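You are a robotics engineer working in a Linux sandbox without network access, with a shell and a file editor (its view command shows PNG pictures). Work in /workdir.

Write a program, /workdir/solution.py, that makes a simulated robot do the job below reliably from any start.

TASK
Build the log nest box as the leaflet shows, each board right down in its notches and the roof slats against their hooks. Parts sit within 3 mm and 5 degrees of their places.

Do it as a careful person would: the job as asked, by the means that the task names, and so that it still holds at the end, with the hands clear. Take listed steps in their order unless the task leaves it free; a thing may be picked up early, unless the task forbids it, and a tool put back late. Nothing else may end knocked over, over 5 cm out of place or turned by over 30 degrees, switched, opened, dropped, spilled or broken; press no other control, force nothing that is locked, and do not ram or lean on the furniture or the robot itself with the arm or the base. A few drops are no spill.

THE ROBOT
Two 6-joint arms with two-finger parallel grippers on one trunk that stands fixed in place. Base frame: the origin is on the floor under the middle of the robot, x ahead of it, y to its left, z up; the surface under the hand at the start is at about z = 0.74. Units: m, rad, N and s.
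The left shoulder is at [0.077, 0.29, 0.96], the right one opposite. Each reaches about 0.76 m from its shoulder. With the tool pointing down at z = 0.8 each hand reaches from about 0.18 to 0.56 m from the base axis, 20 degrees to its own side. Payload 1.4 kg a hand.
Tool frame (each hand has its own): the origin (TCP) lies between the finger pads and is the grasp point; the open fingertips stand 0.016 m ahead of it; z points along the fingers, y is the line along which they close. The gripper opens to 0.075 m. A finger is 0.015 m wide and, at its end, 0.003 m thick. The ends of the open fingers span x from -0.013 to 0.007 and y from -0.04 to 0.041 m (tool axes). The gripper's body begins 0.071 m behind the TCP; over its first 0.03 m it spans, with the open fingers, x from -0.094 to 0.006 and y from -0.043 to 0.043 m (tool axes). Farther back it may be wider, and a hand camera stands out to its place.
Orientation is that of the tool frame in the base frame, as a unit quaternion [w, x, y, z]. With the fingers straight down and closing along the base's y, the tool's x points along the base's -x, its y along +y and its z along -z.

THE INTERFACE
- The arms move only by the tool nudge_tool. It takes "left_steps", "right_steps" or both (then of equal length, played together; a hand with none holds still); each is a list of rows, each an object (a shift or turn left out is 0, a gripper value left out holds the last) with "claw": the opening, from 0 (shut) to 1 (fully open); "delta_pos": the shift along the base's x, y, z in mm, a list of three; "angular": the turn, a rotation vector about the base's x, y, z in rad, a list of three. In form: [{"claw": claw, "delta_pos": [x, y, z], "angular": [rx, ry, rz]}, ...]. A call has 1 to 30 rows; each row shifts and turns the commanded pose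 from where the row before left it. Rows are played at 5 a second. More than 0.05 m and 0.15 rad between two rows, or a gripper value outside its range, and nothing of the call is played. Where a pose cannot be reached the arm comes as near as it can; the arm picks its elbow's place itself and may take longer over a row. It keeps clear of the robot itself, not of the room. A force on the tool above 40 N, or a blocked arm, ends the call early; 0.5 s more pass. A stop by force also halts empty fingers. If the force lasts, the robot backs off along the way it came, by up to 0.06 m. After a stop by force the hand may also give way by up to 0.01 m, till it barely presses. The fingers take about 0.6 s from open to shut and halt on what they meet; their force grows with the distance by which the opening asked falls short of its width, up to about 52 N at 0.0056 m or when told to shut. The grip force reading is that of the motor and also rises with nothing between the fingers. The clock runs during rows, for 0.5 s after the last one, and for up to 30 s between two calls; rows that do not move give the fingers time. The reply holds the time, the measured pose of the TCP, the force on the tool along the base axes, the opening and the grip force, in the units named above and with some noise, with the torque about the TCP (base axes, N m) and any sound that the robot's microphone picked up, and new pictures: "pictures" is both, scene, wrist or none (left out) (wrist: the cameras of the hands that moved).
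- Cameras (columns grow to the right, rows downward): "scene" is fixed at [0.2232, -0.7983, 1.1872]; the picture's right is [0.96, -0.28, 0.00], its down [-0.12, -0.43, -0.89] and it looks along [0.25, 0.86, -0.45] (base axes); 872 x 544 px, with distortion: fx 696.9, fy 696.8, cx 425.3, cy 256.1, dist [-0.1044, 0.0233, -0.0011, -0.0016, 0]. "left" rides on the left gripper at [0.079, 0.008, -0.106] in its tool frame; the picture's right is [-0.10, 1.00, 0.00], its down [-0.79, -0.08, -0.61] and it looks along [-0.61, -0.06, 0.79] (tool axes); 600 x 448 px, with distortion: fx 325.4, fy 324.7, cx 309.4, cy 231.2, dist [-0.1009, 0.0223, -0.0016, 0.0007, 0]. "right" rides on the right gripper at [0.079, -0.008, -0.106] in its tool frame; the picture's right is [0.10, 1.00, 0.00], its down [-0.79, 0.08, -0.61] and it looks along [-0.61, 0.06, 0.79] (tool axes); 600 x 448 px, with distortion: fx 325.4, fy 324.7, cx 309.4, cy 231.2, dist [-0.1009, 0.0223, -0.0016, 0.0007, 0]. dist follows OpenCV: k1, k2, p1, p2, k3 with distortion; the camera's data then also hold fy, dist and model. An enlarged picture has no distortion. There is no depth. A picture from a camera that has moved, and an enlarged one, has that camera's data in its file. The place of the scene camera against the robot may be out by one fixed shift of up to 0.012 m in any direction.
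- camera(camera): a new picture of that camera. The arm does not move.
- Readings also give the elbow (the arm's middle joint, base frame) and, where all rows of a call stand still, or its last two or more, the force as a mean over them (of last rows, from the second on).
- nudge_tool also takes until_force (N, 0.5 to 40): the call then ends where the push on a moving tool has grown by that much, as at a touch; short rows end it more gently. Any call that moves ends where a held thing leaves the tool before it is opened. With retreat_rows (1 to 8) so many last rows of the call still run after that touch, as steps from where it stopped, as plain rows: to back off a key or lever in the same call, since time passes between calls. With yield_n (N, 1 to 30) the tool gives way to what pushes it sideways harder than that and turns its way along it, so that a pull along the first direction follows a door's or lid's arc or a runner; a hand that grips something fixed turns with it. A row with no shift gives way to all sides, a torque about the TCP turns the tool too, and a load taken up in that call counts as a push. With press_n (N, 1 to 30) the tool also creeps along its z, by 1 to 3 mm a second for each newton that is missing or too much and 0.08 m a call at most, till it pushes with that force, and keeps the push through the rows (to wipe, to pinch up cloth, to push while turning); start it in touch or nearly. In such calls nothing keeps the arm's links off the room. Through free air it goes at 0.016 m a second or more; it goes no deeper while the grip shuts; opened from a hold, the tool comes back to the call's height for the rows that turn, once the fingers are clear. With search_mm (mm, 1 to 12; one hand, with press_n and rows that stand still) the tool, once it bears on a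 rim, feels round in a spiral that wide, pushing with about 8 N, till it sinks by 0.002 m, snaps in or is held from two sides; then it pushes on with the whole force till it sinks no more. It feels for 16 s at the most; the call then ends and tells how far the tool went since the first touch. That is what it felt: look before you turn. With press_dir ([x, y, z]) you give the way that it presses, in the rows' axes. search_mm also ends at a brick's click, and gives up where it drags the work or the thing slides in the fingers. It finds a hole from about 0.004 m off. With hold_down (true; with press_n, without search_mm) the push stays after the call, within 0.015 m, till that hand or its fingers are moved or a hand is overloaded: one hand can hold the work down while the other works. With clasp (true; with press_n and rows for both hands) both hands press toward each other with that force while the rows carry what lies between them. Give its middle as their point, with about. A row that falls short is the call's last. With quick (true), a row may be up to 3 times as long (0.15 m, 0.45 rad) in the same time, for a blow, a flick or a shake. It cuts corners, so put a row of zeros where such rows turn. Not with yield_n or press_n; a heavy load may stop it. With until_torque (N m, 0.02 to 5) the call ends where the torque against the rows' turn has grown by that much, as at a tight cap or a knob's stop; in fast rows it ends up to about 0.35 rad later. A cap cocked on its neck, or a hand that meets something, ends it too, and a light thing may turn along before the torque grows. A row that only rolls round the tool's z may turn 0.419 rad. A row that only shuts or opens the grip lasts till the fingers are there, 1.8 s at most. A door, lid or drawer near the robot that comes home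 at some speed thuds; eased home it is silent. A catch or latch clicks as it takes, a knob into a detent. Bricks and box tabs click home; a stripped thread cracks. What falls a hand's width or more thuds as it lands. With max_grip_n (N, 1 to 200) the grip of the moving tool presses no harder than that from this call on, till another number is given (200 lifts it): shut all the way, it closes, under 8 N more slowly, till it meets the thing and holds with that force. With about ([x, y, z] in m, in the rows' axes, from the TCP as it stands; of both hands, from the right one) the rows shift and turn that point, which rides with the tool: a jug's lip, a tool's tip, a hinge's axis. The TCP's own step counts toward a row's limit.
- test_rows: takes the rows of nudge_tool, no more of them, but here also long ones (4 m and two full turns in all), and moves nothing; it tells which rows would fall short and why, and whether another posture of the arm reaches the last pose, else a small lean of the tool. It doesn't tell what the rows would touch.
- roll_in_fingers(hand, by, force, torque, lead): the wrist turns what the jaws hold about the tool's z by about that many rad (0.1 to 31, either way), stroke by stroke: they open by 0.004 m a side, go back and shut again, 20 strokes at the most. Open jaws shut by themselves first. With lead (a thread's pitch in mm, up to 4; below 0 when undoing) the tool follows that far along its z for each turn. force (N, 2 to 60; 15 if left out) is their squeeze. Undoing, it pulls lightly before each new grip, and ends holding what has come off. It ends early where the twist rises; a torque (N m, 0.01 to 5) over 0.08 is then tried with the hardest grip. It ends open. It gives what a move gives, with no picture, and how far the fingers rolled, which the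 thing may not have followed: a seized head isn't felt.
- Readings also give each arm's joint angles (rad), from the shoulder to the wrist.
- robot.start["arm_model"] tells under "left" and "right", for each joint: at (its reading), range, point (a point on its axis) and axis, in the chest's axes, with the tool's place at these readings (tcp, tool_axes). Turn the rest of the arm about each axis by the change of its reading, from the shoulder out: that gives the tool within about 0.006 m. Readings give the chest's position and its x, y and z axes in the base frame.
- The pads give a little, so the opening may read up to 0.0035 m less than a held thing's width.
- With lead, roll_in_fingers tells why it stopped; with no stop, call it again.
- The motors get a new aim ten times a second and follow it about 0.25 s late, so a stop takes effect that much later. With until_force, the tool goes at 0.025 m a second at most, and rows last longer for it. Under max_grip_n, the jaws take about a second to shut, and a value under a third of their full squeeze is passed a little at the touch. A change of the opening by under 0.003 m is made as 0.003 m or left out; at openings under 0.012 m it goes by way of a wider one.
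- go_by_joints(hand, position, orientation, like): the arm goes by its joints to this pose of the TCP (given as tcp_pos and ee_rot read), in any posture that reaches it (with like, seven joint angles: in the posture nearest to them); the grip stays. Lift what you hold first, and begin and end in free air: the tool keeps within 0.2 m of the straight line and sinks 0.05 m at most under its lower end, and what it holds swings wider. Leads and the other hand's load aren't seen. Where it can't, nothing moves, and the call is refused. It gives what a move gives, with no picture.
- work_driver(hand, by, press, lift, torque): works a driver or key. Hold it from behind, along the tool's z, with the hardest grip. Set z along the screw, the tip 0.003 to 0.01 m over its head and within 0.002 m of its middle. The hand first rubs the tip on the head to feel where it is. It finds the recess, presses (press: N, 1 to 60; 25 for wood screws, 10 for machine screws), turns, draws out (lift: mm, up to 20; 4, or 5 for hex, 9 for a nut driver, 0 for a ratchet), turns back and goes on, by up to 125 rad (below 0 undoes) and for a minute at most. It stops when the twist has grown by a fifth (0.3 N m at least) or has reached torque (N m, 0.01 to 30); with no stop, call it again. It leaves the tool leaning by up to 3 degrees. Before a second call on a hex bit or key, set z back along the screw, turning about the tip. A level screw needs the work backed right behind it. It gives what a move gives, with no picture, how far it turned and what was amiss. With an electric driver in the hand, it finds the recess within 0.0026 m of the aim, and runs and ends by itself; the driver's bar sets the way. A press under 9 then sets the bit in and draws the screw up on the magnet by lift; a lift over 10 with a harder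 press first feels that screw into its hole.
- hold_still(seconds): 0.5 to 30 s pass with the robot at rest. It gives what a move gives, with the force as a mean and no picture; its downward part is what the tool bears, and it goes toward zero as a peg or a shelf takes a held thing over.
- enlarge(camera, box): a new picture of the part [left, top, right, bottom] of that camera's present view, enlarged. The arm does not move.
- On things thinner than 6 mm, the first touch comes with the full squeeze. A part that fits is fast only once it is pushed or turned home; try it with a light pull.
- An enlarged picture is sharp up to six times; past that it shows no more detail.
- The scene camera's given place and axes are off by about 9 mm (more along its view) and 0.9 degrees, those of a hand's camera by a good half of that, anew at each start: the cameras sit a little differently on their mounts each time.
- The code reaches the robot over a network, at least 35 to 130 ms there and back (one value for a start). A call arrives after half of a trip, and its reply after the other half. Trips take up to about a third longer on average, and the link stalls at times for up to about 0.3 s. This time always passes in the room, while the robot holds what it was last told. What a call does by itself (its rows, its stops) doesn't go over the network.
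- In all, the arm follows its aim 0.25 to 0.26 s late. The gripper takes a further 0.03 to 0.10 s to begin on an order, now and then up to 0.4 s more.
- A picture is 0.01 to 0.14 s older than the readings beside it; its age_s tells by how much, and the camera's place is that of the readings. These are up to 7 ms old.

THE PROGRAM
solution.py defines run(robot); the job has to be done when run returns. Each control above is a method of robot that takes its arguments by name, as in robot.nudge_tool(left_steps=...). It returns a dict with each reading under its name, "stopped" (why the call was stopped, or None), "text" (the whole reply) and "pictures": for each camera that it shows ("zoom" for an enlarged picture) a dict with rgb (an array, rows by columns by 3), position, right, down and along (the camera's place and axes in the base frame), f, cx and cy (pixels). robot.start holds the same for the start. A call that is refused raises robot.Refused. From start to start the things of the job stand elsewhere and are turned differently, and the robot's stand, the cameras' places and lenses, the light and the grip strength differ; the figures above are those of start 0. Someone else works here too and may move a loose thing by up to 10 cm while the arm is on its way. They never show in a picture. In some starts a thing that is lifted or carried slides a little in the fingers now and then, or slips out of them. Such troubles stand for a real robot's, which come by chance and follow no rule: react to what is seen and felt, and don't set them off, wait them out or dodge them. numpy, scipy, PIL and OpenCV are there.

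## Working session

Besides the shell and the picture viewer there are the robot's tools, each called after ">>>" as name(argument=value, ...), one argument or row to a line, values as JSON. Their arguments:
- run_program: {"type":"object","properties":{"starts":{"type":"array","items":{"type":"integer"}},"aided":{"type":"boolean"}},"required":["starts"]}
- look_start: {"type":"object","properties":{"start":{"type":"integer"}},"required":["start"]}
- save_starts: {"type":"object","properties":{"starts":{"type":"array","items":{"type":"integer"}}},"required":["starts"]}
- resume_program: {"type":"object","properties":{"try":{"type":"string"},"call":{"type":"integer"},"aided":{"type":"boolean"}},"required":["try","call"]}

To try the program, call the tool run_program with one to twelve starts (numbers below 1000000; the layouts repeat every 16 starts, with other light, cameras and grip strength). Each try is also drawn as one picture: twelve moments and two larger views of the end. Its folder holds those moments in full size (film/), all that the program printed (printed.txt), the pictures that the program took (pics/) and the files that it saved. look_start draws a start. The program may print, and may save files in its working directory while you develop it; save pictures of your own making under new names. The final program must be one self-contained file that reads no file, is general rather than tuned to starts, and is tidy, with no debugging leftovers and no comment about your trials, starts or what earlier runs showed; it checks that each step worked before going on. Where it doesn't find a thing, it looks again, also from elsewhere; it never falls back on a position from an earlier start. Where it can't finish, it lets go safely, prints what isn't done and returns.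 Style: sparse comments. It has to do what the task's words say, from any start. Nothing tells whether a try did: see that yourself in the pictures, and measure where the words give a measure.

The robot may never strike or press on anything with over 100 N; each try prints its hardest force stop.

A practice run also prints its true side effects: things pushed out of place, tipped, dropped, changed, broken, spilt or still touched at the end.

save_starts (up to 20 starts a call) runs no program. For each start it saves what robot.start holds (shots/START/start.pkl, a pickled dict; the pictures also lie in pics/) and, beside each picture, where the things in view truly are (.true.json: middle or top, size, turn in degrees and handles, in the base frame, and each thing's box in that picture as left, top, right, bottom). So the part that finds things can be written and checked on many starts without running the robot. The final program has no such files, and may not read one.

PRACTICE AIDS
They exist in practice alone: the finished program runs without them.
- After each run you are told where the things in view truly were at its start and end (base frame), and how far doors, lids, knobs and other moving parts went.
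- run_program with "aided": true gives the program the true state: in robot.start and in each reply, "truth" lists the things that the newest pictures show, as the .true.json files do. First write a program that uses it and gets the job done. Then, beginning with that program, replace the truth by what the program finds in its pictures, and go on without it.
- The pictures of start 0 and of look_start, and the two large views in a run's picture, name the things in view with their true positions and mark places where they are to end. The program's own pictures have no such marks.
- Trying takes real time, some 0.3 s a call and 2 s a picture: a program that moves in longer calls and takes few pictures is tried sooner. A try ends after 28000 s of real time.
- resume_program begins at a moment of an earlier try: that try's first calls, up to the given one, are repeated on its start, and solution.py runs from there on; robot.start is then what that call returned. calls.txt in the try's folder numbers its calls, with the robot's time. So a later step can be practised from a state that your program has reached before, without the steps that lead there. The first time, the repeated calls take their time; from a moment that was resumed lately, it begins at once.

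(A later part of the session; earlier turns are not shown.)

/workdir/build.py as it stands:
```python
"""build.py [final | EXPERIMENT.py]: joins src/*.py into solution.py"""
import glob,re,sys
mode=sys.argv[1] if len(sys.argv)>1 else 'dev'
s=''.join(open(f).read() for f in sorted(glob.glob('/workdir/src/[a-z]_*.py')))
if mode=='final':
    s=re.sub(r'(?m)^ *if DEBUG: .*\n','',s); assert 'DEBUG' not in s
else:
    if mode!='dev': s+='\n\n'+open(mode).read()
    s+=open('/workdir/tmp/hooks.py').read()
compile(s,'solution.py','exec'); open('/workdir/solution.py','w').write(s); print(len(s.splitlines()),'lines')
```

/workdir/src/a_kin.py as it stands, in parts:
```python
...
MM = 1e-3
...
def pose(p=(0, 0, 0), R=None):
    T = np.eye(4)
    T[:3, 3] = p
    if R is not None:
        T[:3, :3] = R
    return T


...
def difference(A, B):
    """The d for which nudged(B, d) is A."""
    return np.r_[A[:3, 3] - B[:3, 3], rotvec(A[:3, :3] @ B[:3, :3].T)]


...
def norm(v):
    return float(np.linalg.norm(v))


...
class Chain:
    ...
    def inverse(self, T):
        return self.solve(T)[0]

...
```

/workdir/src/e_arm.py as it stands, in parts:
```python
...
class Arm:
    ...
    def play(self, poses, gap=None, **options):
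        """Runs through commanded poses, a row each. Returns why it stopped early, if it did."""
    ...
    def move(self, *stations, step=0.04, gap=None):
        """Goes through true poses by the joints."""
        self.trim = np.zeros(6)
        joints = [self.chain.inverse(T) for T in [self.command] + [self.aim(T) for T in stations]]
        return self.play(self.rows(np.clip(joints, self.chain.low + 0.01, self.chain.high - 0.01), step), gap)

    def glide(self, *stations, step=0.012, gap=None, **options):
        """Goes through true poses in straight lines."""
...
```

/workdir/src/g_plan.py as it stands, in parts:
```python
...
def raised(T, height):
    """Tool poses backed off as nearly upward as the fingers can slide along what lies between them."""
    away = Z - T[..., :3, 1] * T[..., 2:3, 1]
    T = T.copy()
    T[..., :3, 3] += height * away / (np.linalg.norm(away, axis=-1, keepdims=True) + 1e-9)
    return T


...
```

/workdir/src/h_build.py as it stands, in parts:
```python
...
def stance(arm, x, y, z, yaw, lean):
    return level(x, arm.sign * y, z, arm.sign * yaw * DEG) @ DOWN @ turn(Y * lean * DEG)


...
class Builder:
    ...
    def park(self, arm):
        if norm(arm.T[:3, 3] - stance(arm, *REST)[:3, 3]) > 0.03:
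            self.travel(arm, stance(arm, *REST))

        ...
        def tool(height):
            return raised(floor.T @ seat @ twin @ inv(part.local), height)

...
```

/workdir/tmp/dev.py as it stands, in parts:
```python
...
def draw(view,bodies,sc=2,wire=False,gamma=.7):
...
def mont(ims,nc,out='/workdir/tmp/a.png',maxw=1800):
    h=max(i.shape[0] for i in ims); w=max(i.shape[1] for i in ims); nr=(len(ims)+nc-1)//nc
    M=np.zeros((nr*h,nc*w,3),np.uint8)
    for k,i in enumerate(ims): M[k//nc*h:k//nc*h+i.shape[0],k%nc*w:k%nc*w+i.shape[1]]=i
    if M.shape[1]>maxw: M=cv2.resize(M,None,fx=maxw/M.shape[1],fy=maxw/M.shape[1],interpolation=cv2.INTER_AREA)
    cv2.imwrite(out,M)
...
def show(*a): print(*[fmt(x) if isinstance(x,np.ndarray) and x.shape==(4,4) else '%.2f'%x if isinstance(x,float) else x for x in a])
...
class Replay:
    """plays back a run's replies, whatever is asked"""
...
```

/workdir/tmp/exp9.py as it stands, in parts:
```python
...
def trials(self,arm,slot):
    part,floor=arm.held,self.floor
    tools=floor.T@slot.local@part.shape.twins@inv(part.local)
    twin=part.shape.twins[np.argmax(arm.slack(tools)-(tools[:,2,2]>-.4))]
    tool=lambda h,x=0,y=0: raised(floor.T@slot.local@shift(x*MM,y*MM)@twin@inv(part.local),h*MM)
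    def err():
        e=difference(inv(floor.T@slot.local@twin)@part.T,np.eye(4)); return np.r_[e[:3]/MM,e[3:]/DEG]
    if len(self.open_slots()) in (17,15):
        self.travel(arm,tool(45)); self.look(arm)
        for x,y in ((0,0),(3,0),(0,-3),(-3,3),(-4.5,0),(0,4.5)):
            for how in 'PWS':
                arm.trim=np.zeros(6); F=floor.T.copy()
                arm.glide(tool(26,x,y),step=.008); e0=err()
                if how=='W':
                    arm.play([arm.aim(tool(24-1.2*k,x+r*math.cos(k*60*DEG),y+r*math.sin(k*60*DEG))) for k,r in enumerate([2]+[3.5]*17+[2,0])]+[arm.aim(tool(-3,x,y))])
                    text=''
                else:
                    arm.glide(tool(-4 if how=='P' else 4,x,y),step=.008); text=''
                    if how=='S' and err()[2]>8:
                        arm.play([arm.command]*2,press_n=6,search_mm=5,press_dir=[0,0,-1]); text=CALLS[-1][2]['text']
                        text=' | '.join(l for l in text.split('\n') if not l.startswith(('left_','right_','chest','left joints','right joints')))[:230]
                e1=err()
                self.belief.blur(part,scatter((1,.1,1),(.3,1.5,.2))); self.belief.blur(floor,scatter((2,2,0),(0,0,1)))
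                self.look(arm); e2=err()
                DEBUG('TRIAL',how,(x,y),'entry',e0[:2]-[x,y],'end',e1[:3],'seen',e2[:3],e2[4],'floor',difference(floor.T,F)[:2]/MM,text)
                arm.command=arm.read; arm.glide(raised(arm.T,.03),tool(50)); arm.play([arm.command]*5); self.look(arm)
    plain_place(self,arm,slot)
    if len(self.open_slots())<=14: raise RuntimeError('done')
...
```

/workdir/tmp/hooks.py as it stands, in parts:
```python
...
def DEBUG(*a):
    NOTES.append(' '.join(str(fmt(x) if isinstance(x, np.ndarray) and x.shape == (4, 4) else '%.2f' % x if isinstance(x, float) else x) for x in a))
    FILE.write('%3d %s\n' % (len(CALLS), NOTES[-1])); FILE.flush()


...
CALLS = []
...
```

```bash
cd /workdir && for s in 0 23; do grep -E "TRIAL|refind|down|STOP|lost" runs/014_start$s/notes.txt | sed -E 's/ +/ /g; s/clock: [0-9.]+ \|//' | cut -c1-330; echo; done
```

```text
 33 set down (405.9 46.7 750.0 | -100.0 tilt 0.0) (405.0 45.0 750.0 | -100.0 tilt 0.0)
 44 TRIAL P (0, 0) entry [0.65 1.76] end [ 0.34 -0.43 -0.46] seen [ 0.29 0.26 -0.12] -0.14 floor [-0.12 0.09] 
 50 TRIAL W (0, 0) entry [0.32 0.56] end [ 0.87 0.28 -1.26] seen [ 0.69 -0.26 -0.35] -0.05 floor [0.25 0.34] 
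 56 TRIAL S (0, 0) entry [-0.35 0.31] end [0.78 0.06 1.29] seen [1.08 0.09 1.71] -0.27 floor [-0.08 0.16] 
 62 TRIAL P (3, 0) entry [-2.37 -0. ] end [ 1.03 0.37 -1.27] seen [ 1.13 0.08 -0.51] -0.25 floor [0. 0.25] 
 68 TRIAL W (3, 0) entry [ 1.45 -0.6 ] end [ 6.07 -1.14 7.99] seen [ 6.91 -0.09 9.35] -0.31 floor [-0.5 -0.18] 
 74 TRIAL S (3, 0) entry [-2.42 1.45] end [ 1.14 0.6 -1.38] seen [ 0.9 0.24 -0.33] -0.10 floor [0.09 0.21] 
 80 TRIAL P (0, -3) entry [-0.37 2.47] end [ 0.39 -0.64 -1.28] seen [ 0.83 -0.33 -0.21] -0.13 floor [-0.18 0.11] 
 86 TRIAL W (0, -3) entry [0.66 1.38] end [ 0.19 -1.25 -1.58] seen [ 0.37 -0.3 -0.2 ] -0.09 floor [-0.17 0.06] 
 92 TRIAL S (0, -3) entry [0.13 0.69] end [ 0.45 -2.74 7.82] seen [ 0.95 -2.6 9.34] -0.17 floor [-0.16 0.15] 
 98 TRIAL P (-3, 3) entry [-0.75 -2.96] end [-3.49 -0.26 6.87] seen [-2.96 0.24 9.27] -0.20 floor [-0.2 0.27] 
104 TRIAL W (-3, 3) entry [ 1.62 -2.06] end [-1.35 0.06 6.24] seen [-1.2 0.34 9.15] -0.23 floor [0.04 0.28] 
107 refind wall board (440.5 243.8 768.6 | 179.7 tilt 2.4) 51.28 59.66 True
110 refind wall board (441.1 244.0 765.9 | 179.5 tilt 2.2) 49.76 57.00 True
110 TRIAL S (-3, 3) entry [ 2.03 -2.03] end [-1.14 0.64 6.66] seen [-1.08 0.33 8.59] -0.20 floor [-0.05 0.15] 
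113 refind wall board (441.0 245.0 767.5 | 179.3 tilt 2.4) 49.14 56.34 True
116 refind wall board (440.3 244.2 765.0 | 179.4 tilt 2.2) 48.83 55.43 True
116 TRIAL P (-4.5, 0) entry [3.03 0.57] end [-1.45 -0.04 5.96] seen [-0.69 0.33 8.16] -0.26 floor [-0.95 -0.39] 
119 refind wall board (440.8 246.3 767.2 | 179.1 tilt 2.6) 41.50 48.12 True
122 refind wall board (441.6 245.9 764.5 | 179.1 tilt 2.4) 40.58 46.35 True
122 TRIAL W (-4.5, 0) entry [5.02 0.78] end [ 0.99 0.14 -3.72] seen [ 1.27 0.4 -1.57] -0.38 floor [-0.54 0.06] 
125 refind wall board (442.2 248.4 766.8 | 179.0 tilt 2.4) 39.88 46.04 True
128 refind wall board (442.5 246.4 764.3 | 179.0 tilt 2.3) 39.47 45.31 True
128 TRIAL S (-4.5, 0) entry [5.28 0.26] end [ 0.74 -0.35 -2.58] seen [ 0.89 0.37 -1.11] -0.33 floor [-0.45 -0.18] 
131 refind wall board (442.9 246.0 768.6 | 179.2 tilt 2.1) 52.72 59.70 True
131 refind roof slat (439.7 -236.7 756.5 | 0.3 tilt 0.5) 16.79 17.42 True
131 refind roof slat (440.1 -157.3 756.5 | -180.0 tilt 0.7) 45.44 47.42 True
131 refind floor (397.9 52.3 750.1 | -99.1 tilt 0.0) 243.77 306.24 True
134 TRIAL P (0, 4.5) entry [ 1.26 -2.99] end [ 1.38 1.25 -3.94] seen [ 0.93 0.31 -0.86] -0.47 floor [0.93 0.03] 
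137 refind floor (389.9 57.8 750.2 | -98.4 tilt 0.0) 253.70 307.84 True
140 TRIAL W (0, 4.5) entry [ 1.11 -3.57] end [ 1.15 0.21 -3.83] seen [ 1.01 0.24 -0.68] -0.53 floor [0.14 0.51] 
143 refind roof slat (440.7 -237.8 755.7 | 0.9 tilt 0.5) 14.28 14.91 True
143 refind roof slat (444.5 -162.2 753.9 | 179.8 tilt 1.3) 43.04 44.21 True
143 refind floor (385.3 64.3 750.3 | -97.7 tilt 0.1) 252.78 309.80 True
146 TRIAL S (0, 4.5) entry [ 1.53 -3.61] end [ 1.86 0.38 -2.96] seen [ 0.9 0.28 -0.82] -0.43 floor [0.36 0.49] 
149 refind floor (378.3 69.7 750.3 | -93.3 tilt 0.1) 249.58 301.66 True
151 refind roof slat (445.2 -161.9 752.8 | -179.8 tilt 0.8) 27.63 29.14 True
151 refind floor (373.6 73.0 750.4 | -90.7 tilt 0.1) 239.80 286.24 True
159 down [ 0.57 13.11 9.46] [ 2.16 -0.34 0.07] [-0.1 3. 24. ]
167 down [ 0.51 12.69 9.44] [ 2.23 -0.29 0.23] [-2.4 3.4 23. ]
175 down [ 0.45 12.3 9.54] [ 2.38 -0.25 0.2 ] [-3. 4.6 23.2]
183 down [ 0.42 12.13 9.56] [ 2.43 -0.26 0.2 ] [-2.5 3.5 23.5]
191 down [ 0.45 11.88 9.47] [ 2.63 -0.27 0.15] [-2. 4.5 23.6]
192 TROUBLE the wall board would not go down

 23 refind gable (746.1 -307.1 776.0 | -136.5 tilt 87.7) 6.00 39.20 False
 23 lost gable (759.2 -302.9 755.8 | -135.1 tilt 89.1)
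 29 refind gable (637.3 -272.0 748.3 | -177.6 tilt 5.4) 5.38 37.89 False
 29 lost gable (634.7 -272.3 748.8 | -174.6 tilt 5.2)
 32 TRIAL P (0, 0) entry [-1.25 1.24] end [ 0.28 -0.35 0.11] seen [ 0.48 -0.21 -0.23] -0.22 floor [-0.09 -0.09] 
 38 TRIAL W (0, 0) entry [ 0.46 -0.7 ] end [-0.06 0.62 -0.35] seen [ 0.48 0.37 -0.11] -0.48 floor [-0.23 -0.04] 
 44 TRIAL S (0, 0) entry [-0.62 -0.55] end [ 0.23 -0.79 1.43] seen [ 0.59 -0.15 0.72] -0.12 floor [-0.1 0.02] 
 50 TRIAL P (3, 0) entry [-5.98 2.13] end [-2.53 0.13 8.29] seen [-2.48 0.27 9.48] -0.17 floor [-0.06 -0.18] 
 56 TRIAL W (3, 0) entry [-5.42 1. ] end [-3.15 -0.27 7.48] seen [-2.96 -0.18 9.31] -0.34 floor [-0.1 -0.05] 
 62 TRIAL S (3, 0) entry [-5.6 -0.12] end [-2.6 -0.34 7.5 ] seen [-2.75 -0.19 9.16] -0.34 floor [-0.01 -0.25] 
 68 TRIAL P (0, -3) entry [0.38 3.48] end [ 0.32 0.19 -2.4 ] seen [ 0.7 0.28 -0.61] -0.39 floor [-0.13 -0.1 ] 
 74 TRIAL W (0, -3) entry [0.85 3.54] end [ 0.92 -0.05 -3.1 ] seen [ 1.3 0.09 -0.54] -0.37 floor [-0.14 -0.11] 
 80 TRIAL S (0, -3) entry [0.8 7.07] end [0.93 4.14 6.98] seen [0.82 4.19 8.92] -0.40 floor [-0.18 0.02] 
 86 TRIAL P (-3, 3) entry [4.91 0.69] end [2. 3.76 6.24] seen [1.28 4.15 8.79] -0.37 floor [-0.09 -0.43] 
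 92 TRIAL W (-3, 3) entry [ 3.94 -3.04] end [ 0.75 -0.72 -3.51] seen [ 0.91 -0.31 -1.1 ] -0.15 floor [-0.05 -0.45] 
 98 TRIAL S (-3, 3) entry [ 4.39 -3.15] end [ 1.51 -0.45 -2.85] seen [ 1.17 -0.3 -0.8 ] -0.31 floor [ 0.05 -0.42] 
104 TRIAL P (-4.5, 0) entry [6.42 0.54] end [ 1.78 0.05 -3.45] seen [ 1.11 -0.22 -0.78] -0.29 floor [ 0.11 -0.49] 
110 TRIAL W (-4.5, 0) entry [5.72 0.1 ] end [ 1.1 -0.48 -3.57] seen [ 0.94 -0.37 -0.73] -0.17 floor [ 0.29 -0.47] 
116 TRIAL S (-4.5, 0) entry [ 5.7 -0.22] end [ 1.19 -0.5 -2.71] seen [ 0.9 -0.23 -0.59] -0.24 floor [ 0.17 -0.47] 
122 TRIAL P (0, 4.5) entry [ 6.76 -5.47] end [ 7.43 -1.57 7.15] seen [ 7.55 -0.19 8.91] -0.46 floor [-0.01 -0.8 ] 
128 TRIAL W (0, 4.5) entry [ 7.37 -5.44] end [ 7.59 -1.75 6.48] seen [7.86 0.27 8.37] -0.52 floor [-0.08 -1.73] 
134 TRIAL S (0, 4.5) entry [ 6.56 -5.28] end [ 6.7 -1.23 6.88] seen [7. 0.79 7.76] -0.46 floor [-0.37 -1.87] 
147 down [ 4.97 -0.37 8.97] [-0.47 -0.56 0.02] [ 2.9 4.3 19. ]
155 down [ 4.78 -0.49 9.11] [ 0. -0.53 -0.02] [-0.6 7.9 17.2]
163 down [ 4.75 -0.4 8.88] [ 0.01 -0.54 -0.01] [ 1.5 5. 19.8]
171 down [ 4.52 -0.45 8.99] [-0.32 -0.5 -0.03] [-2.6 10.3 18.1]
179 down [ 4.51 -0.42 8.91] [-0.19 -0.54 -0.02] [ 2.7 2.5 20.1]
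180 TROUBLE the wall board would not go down
```

```bash
cd /workdir && cat > tmp/rp.py <<'EOF'
"""rp(run, upto, hook): replays a run with its own solution.py, giving the namespace and the views"""
import glob,os
exec(open('/workdir/tmp/dev.py').read())
def rp(run,want,code=None,verbose=False):
    src=code or open(f'/workdir/runs/{run}/solution.py').read(); G={}
    exec(compile(src.split('\nimport pickle, time, traceback')[0],'sol','exec'),G)
    r=Replay(run); out={}
    G['DEBUG']=(lambda *a:show(r.i,*a)) if verbose else (lambda *a:None); G['VERBOSE']=verbose==2; G['CALLS']=[(0,0,{'text':''})]
    look,view=G['Bench'].look,G['Arm'].view
    def v(s): G['LAST']=view(s); return G['LAST']
    def l(s,arm,*a,**k):
        x=look(s,arm,*a,**k); G['BENCH']=s
        if r.i-1 in want: out[r.i-1]=want[r.i-1](G,s,G['LAST'])
        if r.i>max(want): raise EOFError
        return x
    G['Bench'].look,G['Arm'].view=l,v
    try: G['run'](r)
    except EOFError: pass
    return out
def crop(box=None,sc=3,wire=False):
    def f(G,B,v):
        globals()['Edges']=G['Edges']; im=draw(v,B.parts,sc,wire)
        return im if box is None else im[int(box[1]*sc):int(box[3]*sc),int(box[0]*sc):int(box[2]*sc)]
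    return f
if __name__=='__main__' and sys.argv[0].endswith('rp.py'):
    box=eval(sys.argv[2]);sc=float(sys.argv[3]);o=rp(sys.argv[1],{int(a):crop(box,sc) for a in sys.argv[5:]});mont(list(o.values()),int(sys.argv[4]))
EOF
ls runs/014_start23 && OMP_NUM_THREADS=1 python tmp/rp.py 014_start23 "(130,130,430,448)" 2.8 2 28 31
```

```text
calls.txt
film
film.png
log.pkl
notes.txt
pics
printed.txt
solution.py
```

View /workdir/tmp/a.png

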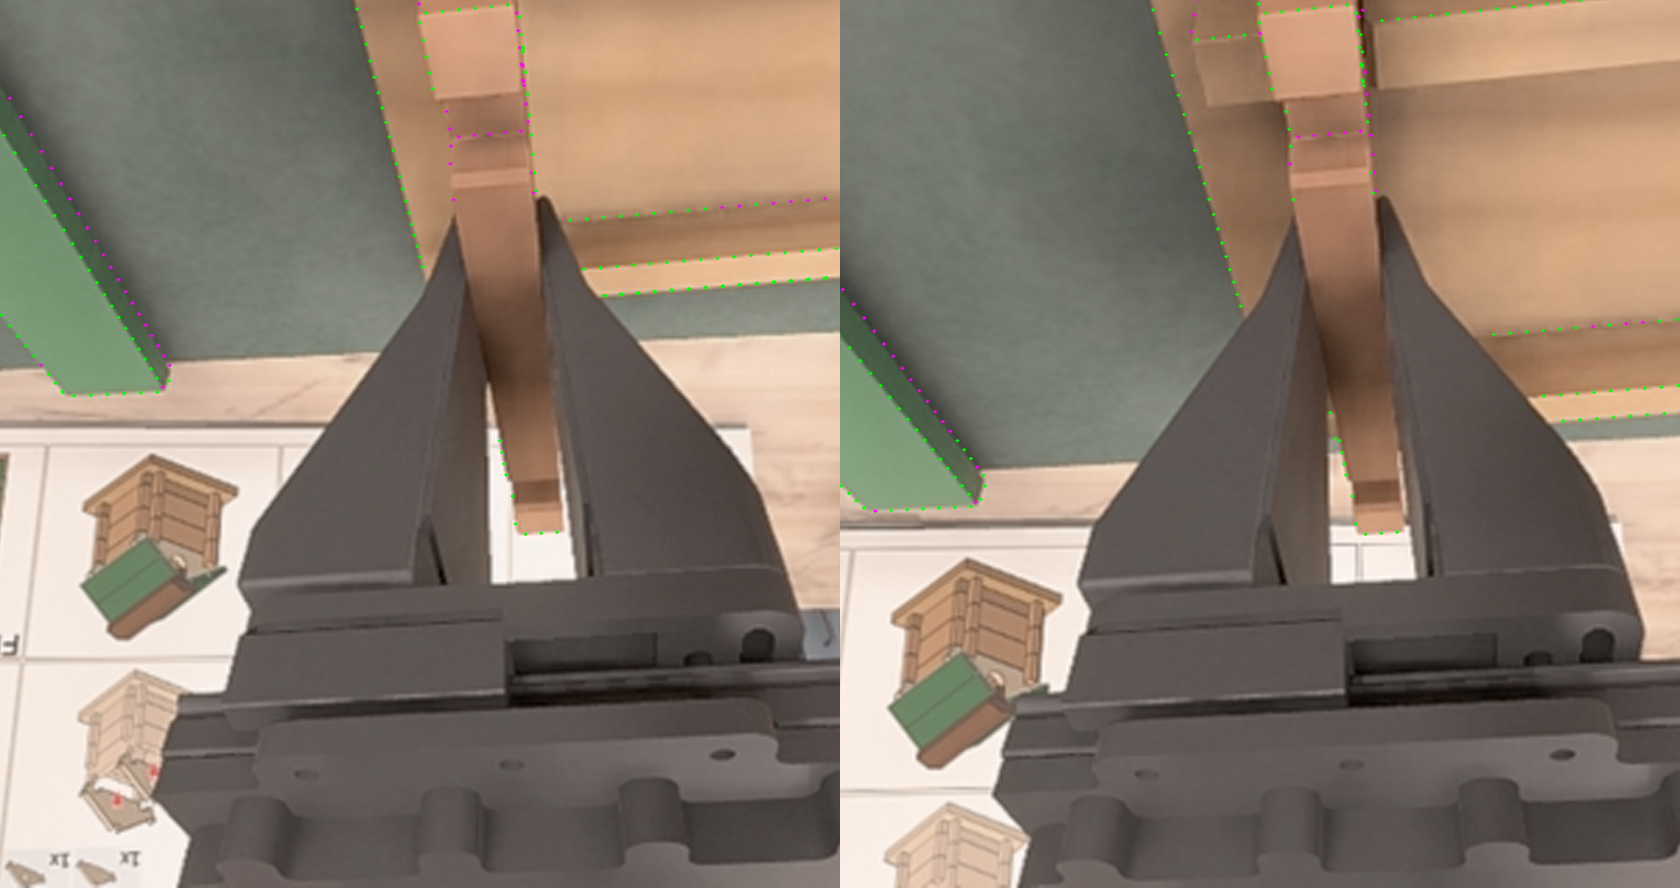

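```bash
cd /workdir && python - <<'EOF'
s=open('tmp/exp9.py').read()
s=s.replace("arm.command=arm.read; arm.glide(raised(arm.T,.03),tool(50)); arm.play([arm.command]*5); self.look(arm)",
"arm.glide(raised(arm.T,.03),tool(50)); arm.play([arm.command]*6); d=difference(arm.read,arm.command); DEBUG('   rest',d[:3]/MM)\n                if norm(d[:3])>.003: arm.command=arm.read; arm.glide(tool(50)); arm.play([arm.command]*4)\n                self.look(arm)")
s=s.replace("err()[2]>8:","err()[2]>5.5:").replace("-4 if how=='P' else 4","-4 if how=='P' else 2")
s=s.replace("text=CALLS[-1][2]['text']","text=CALLS[-1][2]['text']; arm.command=arm.read")
s=s.replace("((0,0),(3,0),(0,-3),(-3,3),(-4.5,0),(0,4.5))","((2,0),(-2,0),(0,-2),(-3,3),(4,0))")
open('tmp/exp9.py','w').write(s)
EOF
python build.py tmp/exp9.py
```

```text
1570 lines
```

>>> run_program(
  starts=[0,23],
)

```text
start 0: the program ran to its end; ended at 583 s after 335 calls; force stops 0; side effects: none; picture: runs/015_start0/film.png
truly, at the start (base frame, m): nest box floor middle [0.393, 0.032, 0.767], turned -26.0 degrees; notched wall board middle [0.27, 0.191, 0.77], turned 0.0 degrees; notched wall board middle [0.442, 0.19, 0.77], turned 0.0 degrees; notched wall board middle [0.27, 0.236, 0.77], turned 0.0 degrees; notched wall board middle [0.442, 0.235, 0.77], turned 0.0 degrees; notched wall board middle [0.27, 0.281, 0.77], turned 0.0 degrees; notched wall board middle [0.442, 0.28, 0.77], turned 0.0 degrees; notched wall board middle [0.27, 0.326, 0.77], turned 0.0 degrees; notched wall board middle [0.442, 0.325, 0.77], turned 0.0 degrees; notched wall board middle [0.27, 0.371, 0.77], turned 0.0 degrees; notched wall board middle [0.442, 0.37, 0.77], turned 0.0 degrees; entrance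 gable middle [0.272, -0.329, 0.781], turned 0.0 degrees; plain gable middle [0.44, -0.33, 0.781], turned 0.0 degrees; green roof slat middle [0.271, -0.159, 0.757], turned -90.0 degrees; green roof slat middle [0.441, -0.16, 0.757], turned -90.0 degrees; green roof slat middle [0.271, -0.239, 0.757], turned -90.0 degrees
truly, at the end (base frame, m): nest box floor middle [0.384, 0.044, 0.767], turned -102.0 degrees; notched wall board middle [0.395, 0.095, 0.785], turned -12.0 degrees; notched wall board middle [0.374, -0.007, 0.785], turned -12.0 degrees; notched wall board middle [0.27, 0.236, 0.77], turned 0.0 degrees; notched wall board middle [0.435, 0.034, 0.805], turned -102.0 degrees; notched wall board middle [0.27, 0.281, 0.77], turned 0.0 degrees; notched wall board middle [0.442, 0.28, 0.77], turned 0.0 degrees; notched wall board middle [0.27, 0.326, 0.77], turned 0.0 degrees; notched wall board middle [0.442, 0.325, 0.77], turned 0.0 degrees; notched wall board middle [0.27, 0.371, 0.77], turned 0.0 degrees; notched wall board middle [0.442, 0.37, 0.77], turned 0.0 degrees; entrance gable middle [0.272, -0.329, 0.781], turned 0.0 degrees; plain gable middle [0.44, -0.33, 0.781], turned 0.0 degrees; green roof slat middle [0.271, -0.159, 0.757], turned -90.0 degrees; green roof slat middle [0.441, -0.16, 0.757], turned -90.0 degrees; green roof slat middle [0.271, -0.239, 0.757], turned -90.0 degrees
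the wall board is not where it was
the wall board is not where it was
the wall board is not where it was
calls 335, real 1502 s, in calls 1450 s

start 23: the program ran to its end; ended at 569 s after 319 calls; force stops 0; side effects: none; picture: runs/015_start23/film.png
truly, at the start (base frame, m): nest box floor middle [0.414, 0.0, 0.767], turned 91.0 degrees; notched wall board middle [0.299, 0.153, 0.77], turned -2.0 degrees; notched wall board middle [0.471, 0.146, 0.77], turned -2.0 degrees; notched wall board middle [0.301, 0.198, 0.77], turned -2.0 degrees; notched wall board middle [0.473, 0.191, 0.77], turned -2.0 degrees; notched wall board middle [0.303, 0.243, 0.77], turned -2.0 degrees; notched wall board middle [0.475, 0.236, 0.77], turned -2.0 degrees; notched wall board middle [0.305, 0.288, 0.77], turned -2.0 degrees; notched wall board middle [0.476, 0.281, 0.77], turned -2.0 degrees; notched wall board middle [0.306, 0.333, 0.77], turned -2.0 degrees; notched wall board middle [0.478, 0.326, 0.77], turned -2.0 degrees; entrance gable middle [0.282, -0.367, 0.781], turned -2.0 degrees; plain gable middle [0.45, -0.373, 0.781], turned -2.0 degrees; green roof slat middle [0.287, -0.197, 0.757], turned -92.0 degrees; green roof slat middle [0.457, -0.204, 0.757], turned -92.0 degrees; green roof slat middle [0.284, -0.277, 0.757], turned -92.0 degrees
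truly, at the end (base frame, m): nest box floor middle [0.404, 0.004, 0.767], turned 90.0 degrees; notched wall board middle [0.405, 0.056, 0.785], turned 0.0 degrees; notched wall board middle [0.405, -0.048, 0.785], turned 0.0 degrees; notched wall board middle [0.301, 0.198, 0.77], turned -2.0 degrees; notched wall board middle [0.457, 0.003, 0.805], turned -90.0 degrees; notched wall board middle [0.303, 0.243, 0.77], turned -2.0 degrees; notched wall board middle [0.475, 0.236, 0.77], turned -2.0 degrees; notched wall board middle [0.305, 0.288, 0.77], turned -2.0 degrees; notched wall board middle [0.476, 0.281, 0.77], turned -2.0 degrees; notched wall board middle [0.306, 0.333, 0.77], turned -2.0 degrees; notched wall board middle [0.478, 0.326, 0.77], turned -2.0 degrees; entrance gable middle [0.282, -0.367, 0.781], turned -2.0 degrees; plain gable middle [0.45, -0.373, 0.781], turned -2.0 degrees; green roof slat middle [0.287, -0.197, 0.757], turned -92.0 degrees; green roof slat middle [0.457, -0.204, 0.757], turned -92.0 degrees; green roof slat middle [0.284, -0.277, 0.757], turned -92.0 degrees
Traceback (most recent call last):
  File "solution.py", line 1565, in run
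    inner_run(Recorder(robot))
    ~~~~~~~~~^^^^^^^^^^^^^^^^^
  File "solution.py", line 1474, in run
    builder.step()
    ~~~~~~~~~~~~^^
  File "solution.py", line 1461, in step
    self.place(self.arms[a], slot)
    ~~~~~~~~~~^^^^^^^^^^^^^^^^^^^^
  File "solution.py", line 1513, in trials
    if len(self.open_slots())<=14: raise RuntimeError('done')
                                   ^^^^^^^^^^^^^^^^^^^^^^^^^^
RuntimeError: done

calls 319, real 1412 s, in calls 1367 s
```

```bash
cd /workdir && cat > tmp/t36.py <<'EOF'
import re,sys
for run in sys.argv[1:]:
    L=open(f'runs/{run}/notes.txt').read().split('\n'); first=True
    for i,l in enumerate(L):
        if 'TRIAL' in l:
            l=re.sub(r'(-?\d+\.\d)\d',r'\1',re.sub(' +',' ',l)); l=re.sub(r'end \[[^]]*\] ','',l).replace('TRIAL ','')
            l=re.sub(r'clock: [0-9.]+ \|','',l); rest=next((re.sub(' +',' ',x.split('rest')[1]) for x in L[i+1:i+3] if 'rest' in x),'')
            print(l[:260],re.sub(r'(-?\d+\.\d)\d',r'\1',rest))
        elif re.search('refind|lost|TROUB|STOP|REACH|down',l): print(re.sub(' +',' ',l)[:120])
EOF
python tmp/t36.py 015_start0 015_start23
```

```text
 33 set down (405.8 46.4 750.0 | -99.8 tilt 0.0) (405.0 45.0 750.0 | -100.0 tilt 0.0)
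 44 P (2, 0) entry [-2.4 1.7] seen [ 0.5 0.2 -0.2] -0.4 floor [-0.1 -0.0]   [-0.7 2.4 -6.0]
 52 W (2, 0) entry [-1.7 -1.0] seen [ 0.4 -3.1 9.8] -0.9 floor [-0.2 0.0]   [-0.1 -0.9 1.3 ]
 59 S (2, 0) entry [-2.3 -3.2] seen [ 1.8 -2.6 9.4] -1.6 floor [-0.2 -0.4 ]  the left tool went since the first touch: [0.003, 0.005, -0.014]  [ -9.6 7.6 -22.8]
 64 refind gable (443.9 -323.6 750.7 | -179.5 tilt 0.3) 25.62 35.26 True
 67 P (-2, 0) entry [4.1 0.1] seen [1.8 0.0 1.3] 0.7 floor [-0.0 0.6 ]   [ 0.6 1.5 -7.5]
 75 refind gable (446.8 -322.2 757.8 | 178.4 tilt 3.4) 4.76 29.09 False
 75 lost gable (442.6 -323.0 750.8 | -179.2 tilt 0.5)
 75 W (-2, 0) entry [ 4.6 -0.5] seen [ 3.8 0.2 10.1] -0.7 floor [-1.9 -0.1]   [-1.1 0.6 2.6]
 82 S (-2, 0) entry [ 3.2 -1.0] seen [ 0.2 -1.4 7.4] -2.8 floor [-0.0 -0.7]  the left tool went since the first touch: [-0.008, -0.002, -0.026]  [ -7.6 -6.6 -26.2]
 87 refind floor (392.0 41.3 750.0 | -100.4 tilt 0.0) 237.74 274.65 True
 90 P (0, -2) entry [2.1 4.9] seen [3.3 0.3 9.7 ] -0.4 floor [-0.2 -0.1]   [ 1.5 -0.4 5.8]
 98 W (0, -2) entry [1.0 1.5] seen [0.9 0.1 2.4] -0.7 floor [-0.0 0.0]   [-0.1 0.2 -0.3]
104 STOPPED stopped in row 2 (left hand): it sank and bears again, or is held from two sides; the commanded pose is now 
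105 S (0, -2) entry [1.6 1.9] seen [ 0.6 0.3 -0.2] -0.1 floor [-0.0 0.0]  the left tool went since the first touch: [-0.007, 0.007, -0.082] | stopped in row 2 (left hand): it sank and bears again, or is held from two sides; the commanded pose is now the measur  [-0.5 1.7 -7.3]
113 P (-3, 3) entry [ 8.5 -6.4] seen [ 5.5 -3.3 19.1] -0.2 floor [-0.0 -0.0]   [ 1.8 -0.8 1.3]
119 W (-3, 3) entry [ 7.6 -6.9] seen [ 4.8 -7.3 20.1] -1.0 floor [-0. 0.0]   [ 0.2 -1.8 0.7]
126 S (-3, 3) entry [ 6.7 -8.1 ] seen [ 3.7 -6.7 19.4 ] -1.0 floor [-0.2 -0.0]  the left tool went since the first touch: [-0.025, 0.0, -0.014]  [ -3.6 9.8 -25.5]
134 P (4, 0) entry [-6.5 1.3] seen [-2.9 -0.0 9.2] -0.3 floor [-0.2 -0.1]   [-2.5 1.6 -5.8]
142 W (4, 0) entry [-4.6 -0.6] seen [0.9 0.1 8.9 ] -1.1 floor [-0.2 0.0]   [1.3 1.3 0.3]
149 S (4, 0) entry [-3.7 -0.2] seen [1.8 0.1 0.4] -1.1 floor [-0.1 0.1]  the left tool went since the first touch: [0.009, -0.001, -0.014]  [ -6.5 7.9 -27.0]
154 refind floor (382.8 49.4 750.1 | -101.4 tilt 0.1) 236.04 276.35 True
164 down [ 1.04 0.06 -0.53] [ 0.13 -0.36 0.01] [-0.1 -0.6 2.9]
182 down [ 0.43 -0.09 -0.39] [-0.06 0.07 -0.02] [-1.4 0.8 2.7]
198 P (2, 0) entry [-1.3 -1.3] seen [ 0.6 -0.5 4.9] 0.5 floor [-0.1 -0.0]   [-5.4 2.5 -1.4]
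206 W (2, 0) entry [-0.0 2.1] seen [ 3.0 5.7 19.5] -0.1 floor [-0.0 -0.1]   [ 1.7 -1.8 0.6]
213 refind wall board (393.6 100.8 785.0 | -11.3 tilt 5.6) 119.14 130.62 True
213 S (2, 0) entry [1.5 4.4] seen [ 3.4 7.6 14.3] 3.0 floor [0.2 0.4]  the left tool went since the first touch: [0.019, -0.003, -0.044]  [ -2.6 0.2 -27.0]
218 refind wall board (393.2 100.1 784.8 | -11.0 tilt 0.3) 102.33 108.88 True
221 P (-2, 0) entry [-1.7 -5.4] seen [-3.3 -4.4 19.4] -1.0 floor [-0.1 -0.4]   [-6.1 3.6 1.5]
229 W (-2, 0) entry [2.4 1.1] seen [-1.6 0.4 10.0] 0.1 floor [-0.1 -0.7]   [-0.6 0.2 -4.0]
238 S (-2, 0) entry [2.0 1.2] seen [1.1 3.0 9.1] -0.2 floor [ 0.0 -0.1]  the left tool went since the first touch: [-0.006, -0.01, -0.007]  [-19.7 4.1 -23.6 ]
246 P (0, -2) entry [ 2.1 -0.1] seen [ 1.0 -0.4 -0.0] -0.1 floor [-0.0 -0.1]   [-0.5 0.2 -7.8]
254 W (0, -2) entry [0.5 2.3] seen [0.9 0.0 8.6] -0.4 floor [0.1 0.3]   [ 0.0 -0.4 3.8]
263 S (0, -2) entry [0.7 1.4] seen [1.0 0.2 0.2] -0.1 floor [-0.1 -1.1]  the left tool went since the first touch: [0.002, -0.002, -0.001]  [ -9.5 -1.1 -23.2]
271 P (-3, 3) entry [ 2.8 -1.3] seen [0.5 2.7 9.6] -0.1 floor [-0.3 0.0]   [-2.1 -0.0 -5.7 ]
279 W (-3, 3) entry [3.8 0.6] seen [-0.0 5.6 10.4] -0.4 floor [-0.0 -0.0]   [0.3 0.4 0.3]
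286 S (-3, 3) entry [2.6 1.5] seen [ 1.2 6.3 10.0] -0.6 floor [0.3 0.1]  the left tool went since the first touch: [-0.002, -0.008, -0.007]  [-17.9 4.6 -22.7]
294 P (4, 0) entry [ 0.2 -1.2] seen [4.5 0.3 9.6] -0.0 floor [-0.2 -0.3]   [-3.6 -0.6 -7.9]
302 W (4, 0) entry [-1.6 4.8] seen [ 5.0 4.2 19.7] -0.4 floor [-0. 0.3]   [ 0.9 -0.5 5.5]
311 S (4, 0) entry [-3.5 3.7] seen [1.3 4.1 9.2 ] 0.0 floor [-0.1 -1.5]  the left tool went since the first touch: [-0.005, -0.004, -0.004]  [-12.3 -1.5 -20.3]
316 refind wall board (387.5 93.2 811.4 | -12.2 tilt 4.7) 92.64 138.11 True
318 refind wall board (392.3 102.1 815.1 | -7.6 tilt 12.0) 88.13 135.93 True
320 refind wall board (396.0 105.1 795.4 | -7.0 tilt 9.0) 66.75 139.30 False
326 refind wall board (396.5 114.0 801.2 | -10.6 tilt 12.1) 76.63 133.43 False
326 down [ 1.02 -0.55 0.03] [-0.32 -0.13 -0.05] [-1.2 1.5 2.2]
329 refind wall board (397.1 106.3 798.4 | -6.6 tilt 11.1) 59.56 123.45 False
331 refind wall board (385.3 100.6 811.3 | -11.6 tilt 13.7) 26.32 80.12 False
331 TROUBLE the wall board is not where it was
333 refind wall board (383.2 100.1 813.8 | -12.6 tilt 15.1) 29.63 85.32 False
333 TROUBLE the wall board is not where it was
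335 refind wall board (383.3 100.1 813.6 | -12.7 tilt 15.2) 29.58 85.71 False
335 TROUBLE the wall board is not where it was
 16 refind gable (643.7 -288.4 749.5 | -11.4 tilt 4.1) 25.89 56.63 False
 16 lost gable (641.1 -287.9 750.0 | -13.3 tilt 0.0)
 33 P (2, 0) entry [-3.1 -0.0] seen [-1.8 0.3 9.4] -0.2 floor [-0.1 -0.0]   [-1.9 1.7 -6.9]
 41 W (2, 0) entry [-2.9 -0.3] seen [ 0.8 -2.5 9.7 ] -0.6 floor [-0.0 0.0]   [ 0.3 -2.0 3.6]
 49 STOPPED stopped in row 2 (left hand): it sank and bears again, or is held from two sides; the commanded pose is now 
 50 S (2, 0) entry [-4.6 0.1] seen [ 0.6 0.2 -0.2] -0.1 floor [-0.2 -0.1]  the left tool went since the first touch: [0.018, 0.002, -0.099] | stopped in row 2 (left hand): it sank and bears again, or is held from two sides; the commanded pose is now the measur  [-1.2 2. -9.4]
 58 P (-2, 0) entry [ 5.6 -2.5] seen [ 4.4 -3.3 18.9] -0.4 floor [0.0 0.0]   [ 1.5 -0.8 3.1]
 66 W (-2, 0) entry [ 4.9 -1.6] seen [ 3.6 -3.7 19.2] -0.8 floor [-0.0 -0. ]   [ 0.8 -0.7 -1.5]
 72 STOPPED stopped in row 2 (left hand): it sank and bears again, or is held from two sides; the commanded pose is now 
 73 S (-2, 0) entry [ 4.5 -2. ] seen [ 1.0 -1.9 9.8] 0.0 floor [0.0 0.0]  the left tool went since the first touch: [-0.005, 0.005, -0.075] | stopped in row 2 (left hand): it sank and bears again, or is held from two sides; the commanded pose is now the measur  [-1.0 0.1 -6.2]
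 81 P (0, -2) entry [0.4 2.7] seen [ 0.9 -0.2 4.3] -0.2 floor [-0.1 0.0]   [ 1.0 -0.5 -1.4]
 87 W (0, -2) entry [-0.4 4.2] seen [3.4 0.3 9.6] -0.8 floor [-0.1 0.0]   [2.2 0.2 0.8]
 94 S (0, -2) entry [1.5 3.7] seen [ 1.5 -0.0 -0.5] -1.1 floor [-0.1 -0.2]  the left tool went since the first touch: [0.003, -0.003, -0.004]  [-12.6 3.5 -27.6]
 99 refind floor (402.5 -2.3 750.0 | -90.5 tilt 0.2) 229.23 290.44 True
102 P (-3, 3) entry [ 4.3 -6.5 ] seen [ 1.7 -6.1 9.6] 0.2 floor [-0.1 -0.1]   [-3.3 -1.9 -2.5]
110 W (-3, 3) entry [ 4.4 -8.3] seen [ 5.7 -5.4 19.2] -0.9 floor [-0.4 -0.1]   [ 0.0 -0.6 0.0]
117 S (-3, 3) entry [ 5.6 -6.7] seen [ 4.2 -4.6 18.6] -0.7 floor [-0.2 -0.0]  the left tool went since the first touch: [-0.003, 0.013, -0.006]  [-12.7 7.1 -27.5]
125 P (4, 0) entry [-13.3 11.4] seen [-5.5 5.2 18.9] -0.3 floor [-0.3 3.3]   [-5.2 13.3 -9.9]
133 W (4, 0) entry [-3.8 -0.5] seen [-1.4 0.1 9.4] -0.7 floor [-0.1 -0.1 ]   [ 0.1 -0.8 3.2]
141 STOPPED stopped in row 2 (left hand): it sank and bears again, or is held from two sides; the commanded pose is now 
142 S (4, 0) entry [-6.9 -0.6 ] seen [ 1.0 -2.9 9.4] -0.4 floor [-0.2 -0.2]  the left tool went since the first touch: [0.021, -0.006, -0.097] | stopped in row 2 (left hand): it sank and bears again, or is held from two sides; the commanded pose is now the mea  [-1.8 0.0 -6.4]
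156 down [ 0.72 0.15 -0.52] [-0.14 -0.26 -0.05] [-6.6 4.8 0.9]
176 down [ 0.06 -0.06 0.5 ] [-0.33 -0.23 -0.12] [-0.6 0.3 3.4]
190 P (2, 0) entry [-1.7 2.4] seen [ 3.1 2.1 20.0] -0.2 floor [0.2 0.3]   [-0.4 1.2 1.4]
196 W (2, 0) entry [1.3 1.5] seen [ 3.7 2.4 20. ] -0.4 floor [-0.0 -0.1]   [ 0.4 -1.0 2.8]
205 S (2, 0) entry [-0.3 1.5] seen [0.4 0.8 1.3] -1.5 floor [0.3 0.3]  the left tool went since the first touch: [0.008, 0.006, 0.001]  [ -0.5 9.4 -25.8]
213 P (-2, 0) entry [-4.1 4.6] seen [-4.5 4.9 19. ] -0.2 floor [-0.0 -0.2]   [4.6 2.8 2.0]
221 W (-2, 0) entry [ 1.0 -0.8] seen [ 0.5 -0.1 0.4] 0.1 floor [0.1 0.5]   [-1.6 0.6 -6.7]
230 S (-2, 0) entry [ 0.2 -1.9] seen [0.7 0.6 0.9] -0.9 floor [0.5 0.1]  the left tool went since the first touch: [0.006, 0.004, -0.001]  [ 2.4 5.5 -23.8]
238 P (0, -2) entry [-6.3 2.4] seen [-4.5 0.4 10.2] 0.0 floor [-0.0 -0.0]   [ 1.9 3.9 -2.4]
246 W (0, -2) entry [ 0.6 -1.1] seen [ 0.6 -0.6 3.3] 0.3 floor [0.0 0.2]   [-1.3 -0.3 -2.2]
253 S (0, -2) entry [1.3 0.2] seen [0.8 0.0 0.4] -0.3 floor [0.3 0.1]  the left tool went since the first touch: [0.006, 0.006, 0.002]  [ -2.2 7.1 -25. ]
261 P (-3, 3) entry [-0.9 0.1] seen [-3.5 3.7 19.3] -0.4 floor [-0.0 0.0]   [-0.6 2.5 -4.8 ]
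269 W (-3, 3) entry [ 5.1 -2.3] seen [ 0.2 3.9 10.1] -0.4 floor [-0.1 -0.3]   [-0.6 0.3 -1.5 ]
276 S (-3, 3) entry [3.1 0.3] seen [ 0.0 4.5 10.4] -0.7 floor [0.4 1.2]  the left tool went since the first touch: [0.007, 0.005, 0.001]  [ -3.9 6.2 -26.5]
284 P (4, 0) entry [-1.6 1.2] seen [ 4.3 0.1 10.0] -0.0 floor [ 0.0 -0.1]   [-1.9 -0.3 -8.1]
292 W (4, 0) entry [0.5 0.7] seen [ 5.1 1.9 19.9] -0.4 floor [0.1 0.4]   [-0.4 -1.4 4.6]
301 S (4, 0) entry [-3.5 3.1] seen [-0.2 4.2 11.0] -1.2 floor [0.2 0.1]  the left tool went since the first touch: [0.009, 0.006, 0.005]  [ -0.5 4.0 -29.1]
316 down [0.96 0.27 0.7 ] [-0.55 0.51 0.02] [ 0.2 -0.4 3.2]
```

```bash
cd /workdir && cat > tmp/exp10.py <<'EOF'
def run(robot):
    J=Builder(robot); L,R=J.arms; J.park(R)
    def note(tag):
        DEBUG(tag,'cart',np.round(difference(L.read,L.command)[:3]/MM,1),'joint',np.round((L.q-L.chain.inverse(L.command))*1000).astype(int))
    def go(*ds,tag='go'):
        L.play([pose(np.array(d)*MM)@H for d in ds]); note(tag)
    L.move(stance(L,.41,0,.87,0,-10)); H=L.command; note('arrive')
    for d in ((0,0,-1),(0,0,1),(1,0,0),(-1,0,0),(0,1,0),(0,-1,0)):
        d=np.array(d); go(-10*d,-20*d,tag='away'); go(-10*d,0*d,tag=str(d))
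        for k in range(2): go(0*d,tag=' still')
        go(*[0*d]*15,tag=' still15')
    for a in (X,Y):
        for k in (1,2,3,4,5,6,5,4,3,2,1,0,-1,-2): go(k*a,tag='step%d'%k)
    for d in ((0,0,1),(1,0,0),(0,1,0)):
        d=np.array(d); go(-10*d,-20*d,tag='away'); go(-10*d,0*d,tag=str(d))
        go(*[r*np.array([math.cos(k*math.pi/2),math.sin(k*math.pi/2),.6*math.cos(k*math.pi)]) for k,r in enumerate(np.linspace(8,0,16))],tag=' dither')
EOF
python build.py tmp/exp10.py
```

```text
1554 lines
```

>>> run_program(
  starts=[0],
)

```text
start 0: the program ran to its end; ended at 86 s after 69 calls; force stops 0; side effects: none; picture: runs/016_start0/film.png
truly, at the start (base frame, m): nest box floor middle [0.393, 0.032, 0.767], turned -26.0 degrees; notched wall board middle [0.27, 0.191, 0.77], turned 0.0 degrees; notched wall board middle [0.442, 0.19, 0.77], turned 0.0 degrees; notched wall board middle [0.27, 0.236, 0.77], turned 0.0 degrees; notched wall board middle [0.442, 0.235, 0.77], turned 0.0 degrees; notched wall board middle [0.27, 0.281, 0.77], turned 0.0 degrees; notched wall board middle [0.442, 0.28, 0.77], turned 0.0 degrees; notched wall board middle [0.27, 0.326, 0.77], turned 0.0 degrees; notched wall board middle [0.442, 0.325, 0.77], turned 0.0 degrees; notched wall board middle [0.27, 0.371, 0.77], turned 0.0 degrees; notched wall board middle [0.442, 0.37, 0.77], turned 0.0 degrees; entrance gable middle [0.272, -0.329, 0.781], turned 0.0 degrees; plain gable middle [0.44, -0.33, 0.781], turned 0.0 degrees; green roof slat middle [0.271, -0.159, 0.757], turned -90.0 degrees; green roof slat middle [0.441, -0.16, 0.757], turned -90.0 degrees; green roof slat middle [0.271, -0.239, 0.757], turned -90.0 degrees
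truly, at the end (base frame, m): nest box floor middle [0.393, 0.032, 0.767], turned -26.0 degrees; notched wall board middle [0.27, 0.191, 0.77], turned 0.0 degrees; notched wall board middle [0.442, 0.19, 0.77], turned 0.0 degrees; notched wall board middle [0.27, 0.236, 0.77], turned 0.0 degrees; notched wall board middle [0.442, 0.235, 0.77], turned 0.0 degrees; notched wall board middle [0.27, 0.281, 0.77], turned 0.0 degrees; notched wall board middle [0.442, 0.28, 0.77], turned 0.0 degrees; notched wall board middle [0.27, 0.326, 0.77], turned 0.0 degrees; notched wall board middle [0.442, 0.325, 0.77], turned 0.0 degrees; notched wall board middle [0.27, 0.371, 0.77], turned 0.0 degrees; notched wall board middle [0.442, 0.37, 0.77], turned 0.0 degrees; entrance gable middle [0.272, -0.329, 0.781], turned 0.0 degrees; plain gable middle [0.44, -0.33, 0.781], turned 0.0 degrees; green roof slat middle [0.271, -0.159, 0.757], turned -90.0 degrees; green roof slat middle [0.441, -0.16, 0.757], turned -90.0 degrees; green roof slat middle [0.271, -0.239, 0.757], turned -90.0 degrees
calls 69, real 111 s, in calls 111 s
```

```bash
cd /workdir && sed -E 's/ +/ /g; s/cart|joint//g' runs/016_start0/notes.txt | paste - - | column -t -s$'\t'
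```

```text
bash: column: command not found
```

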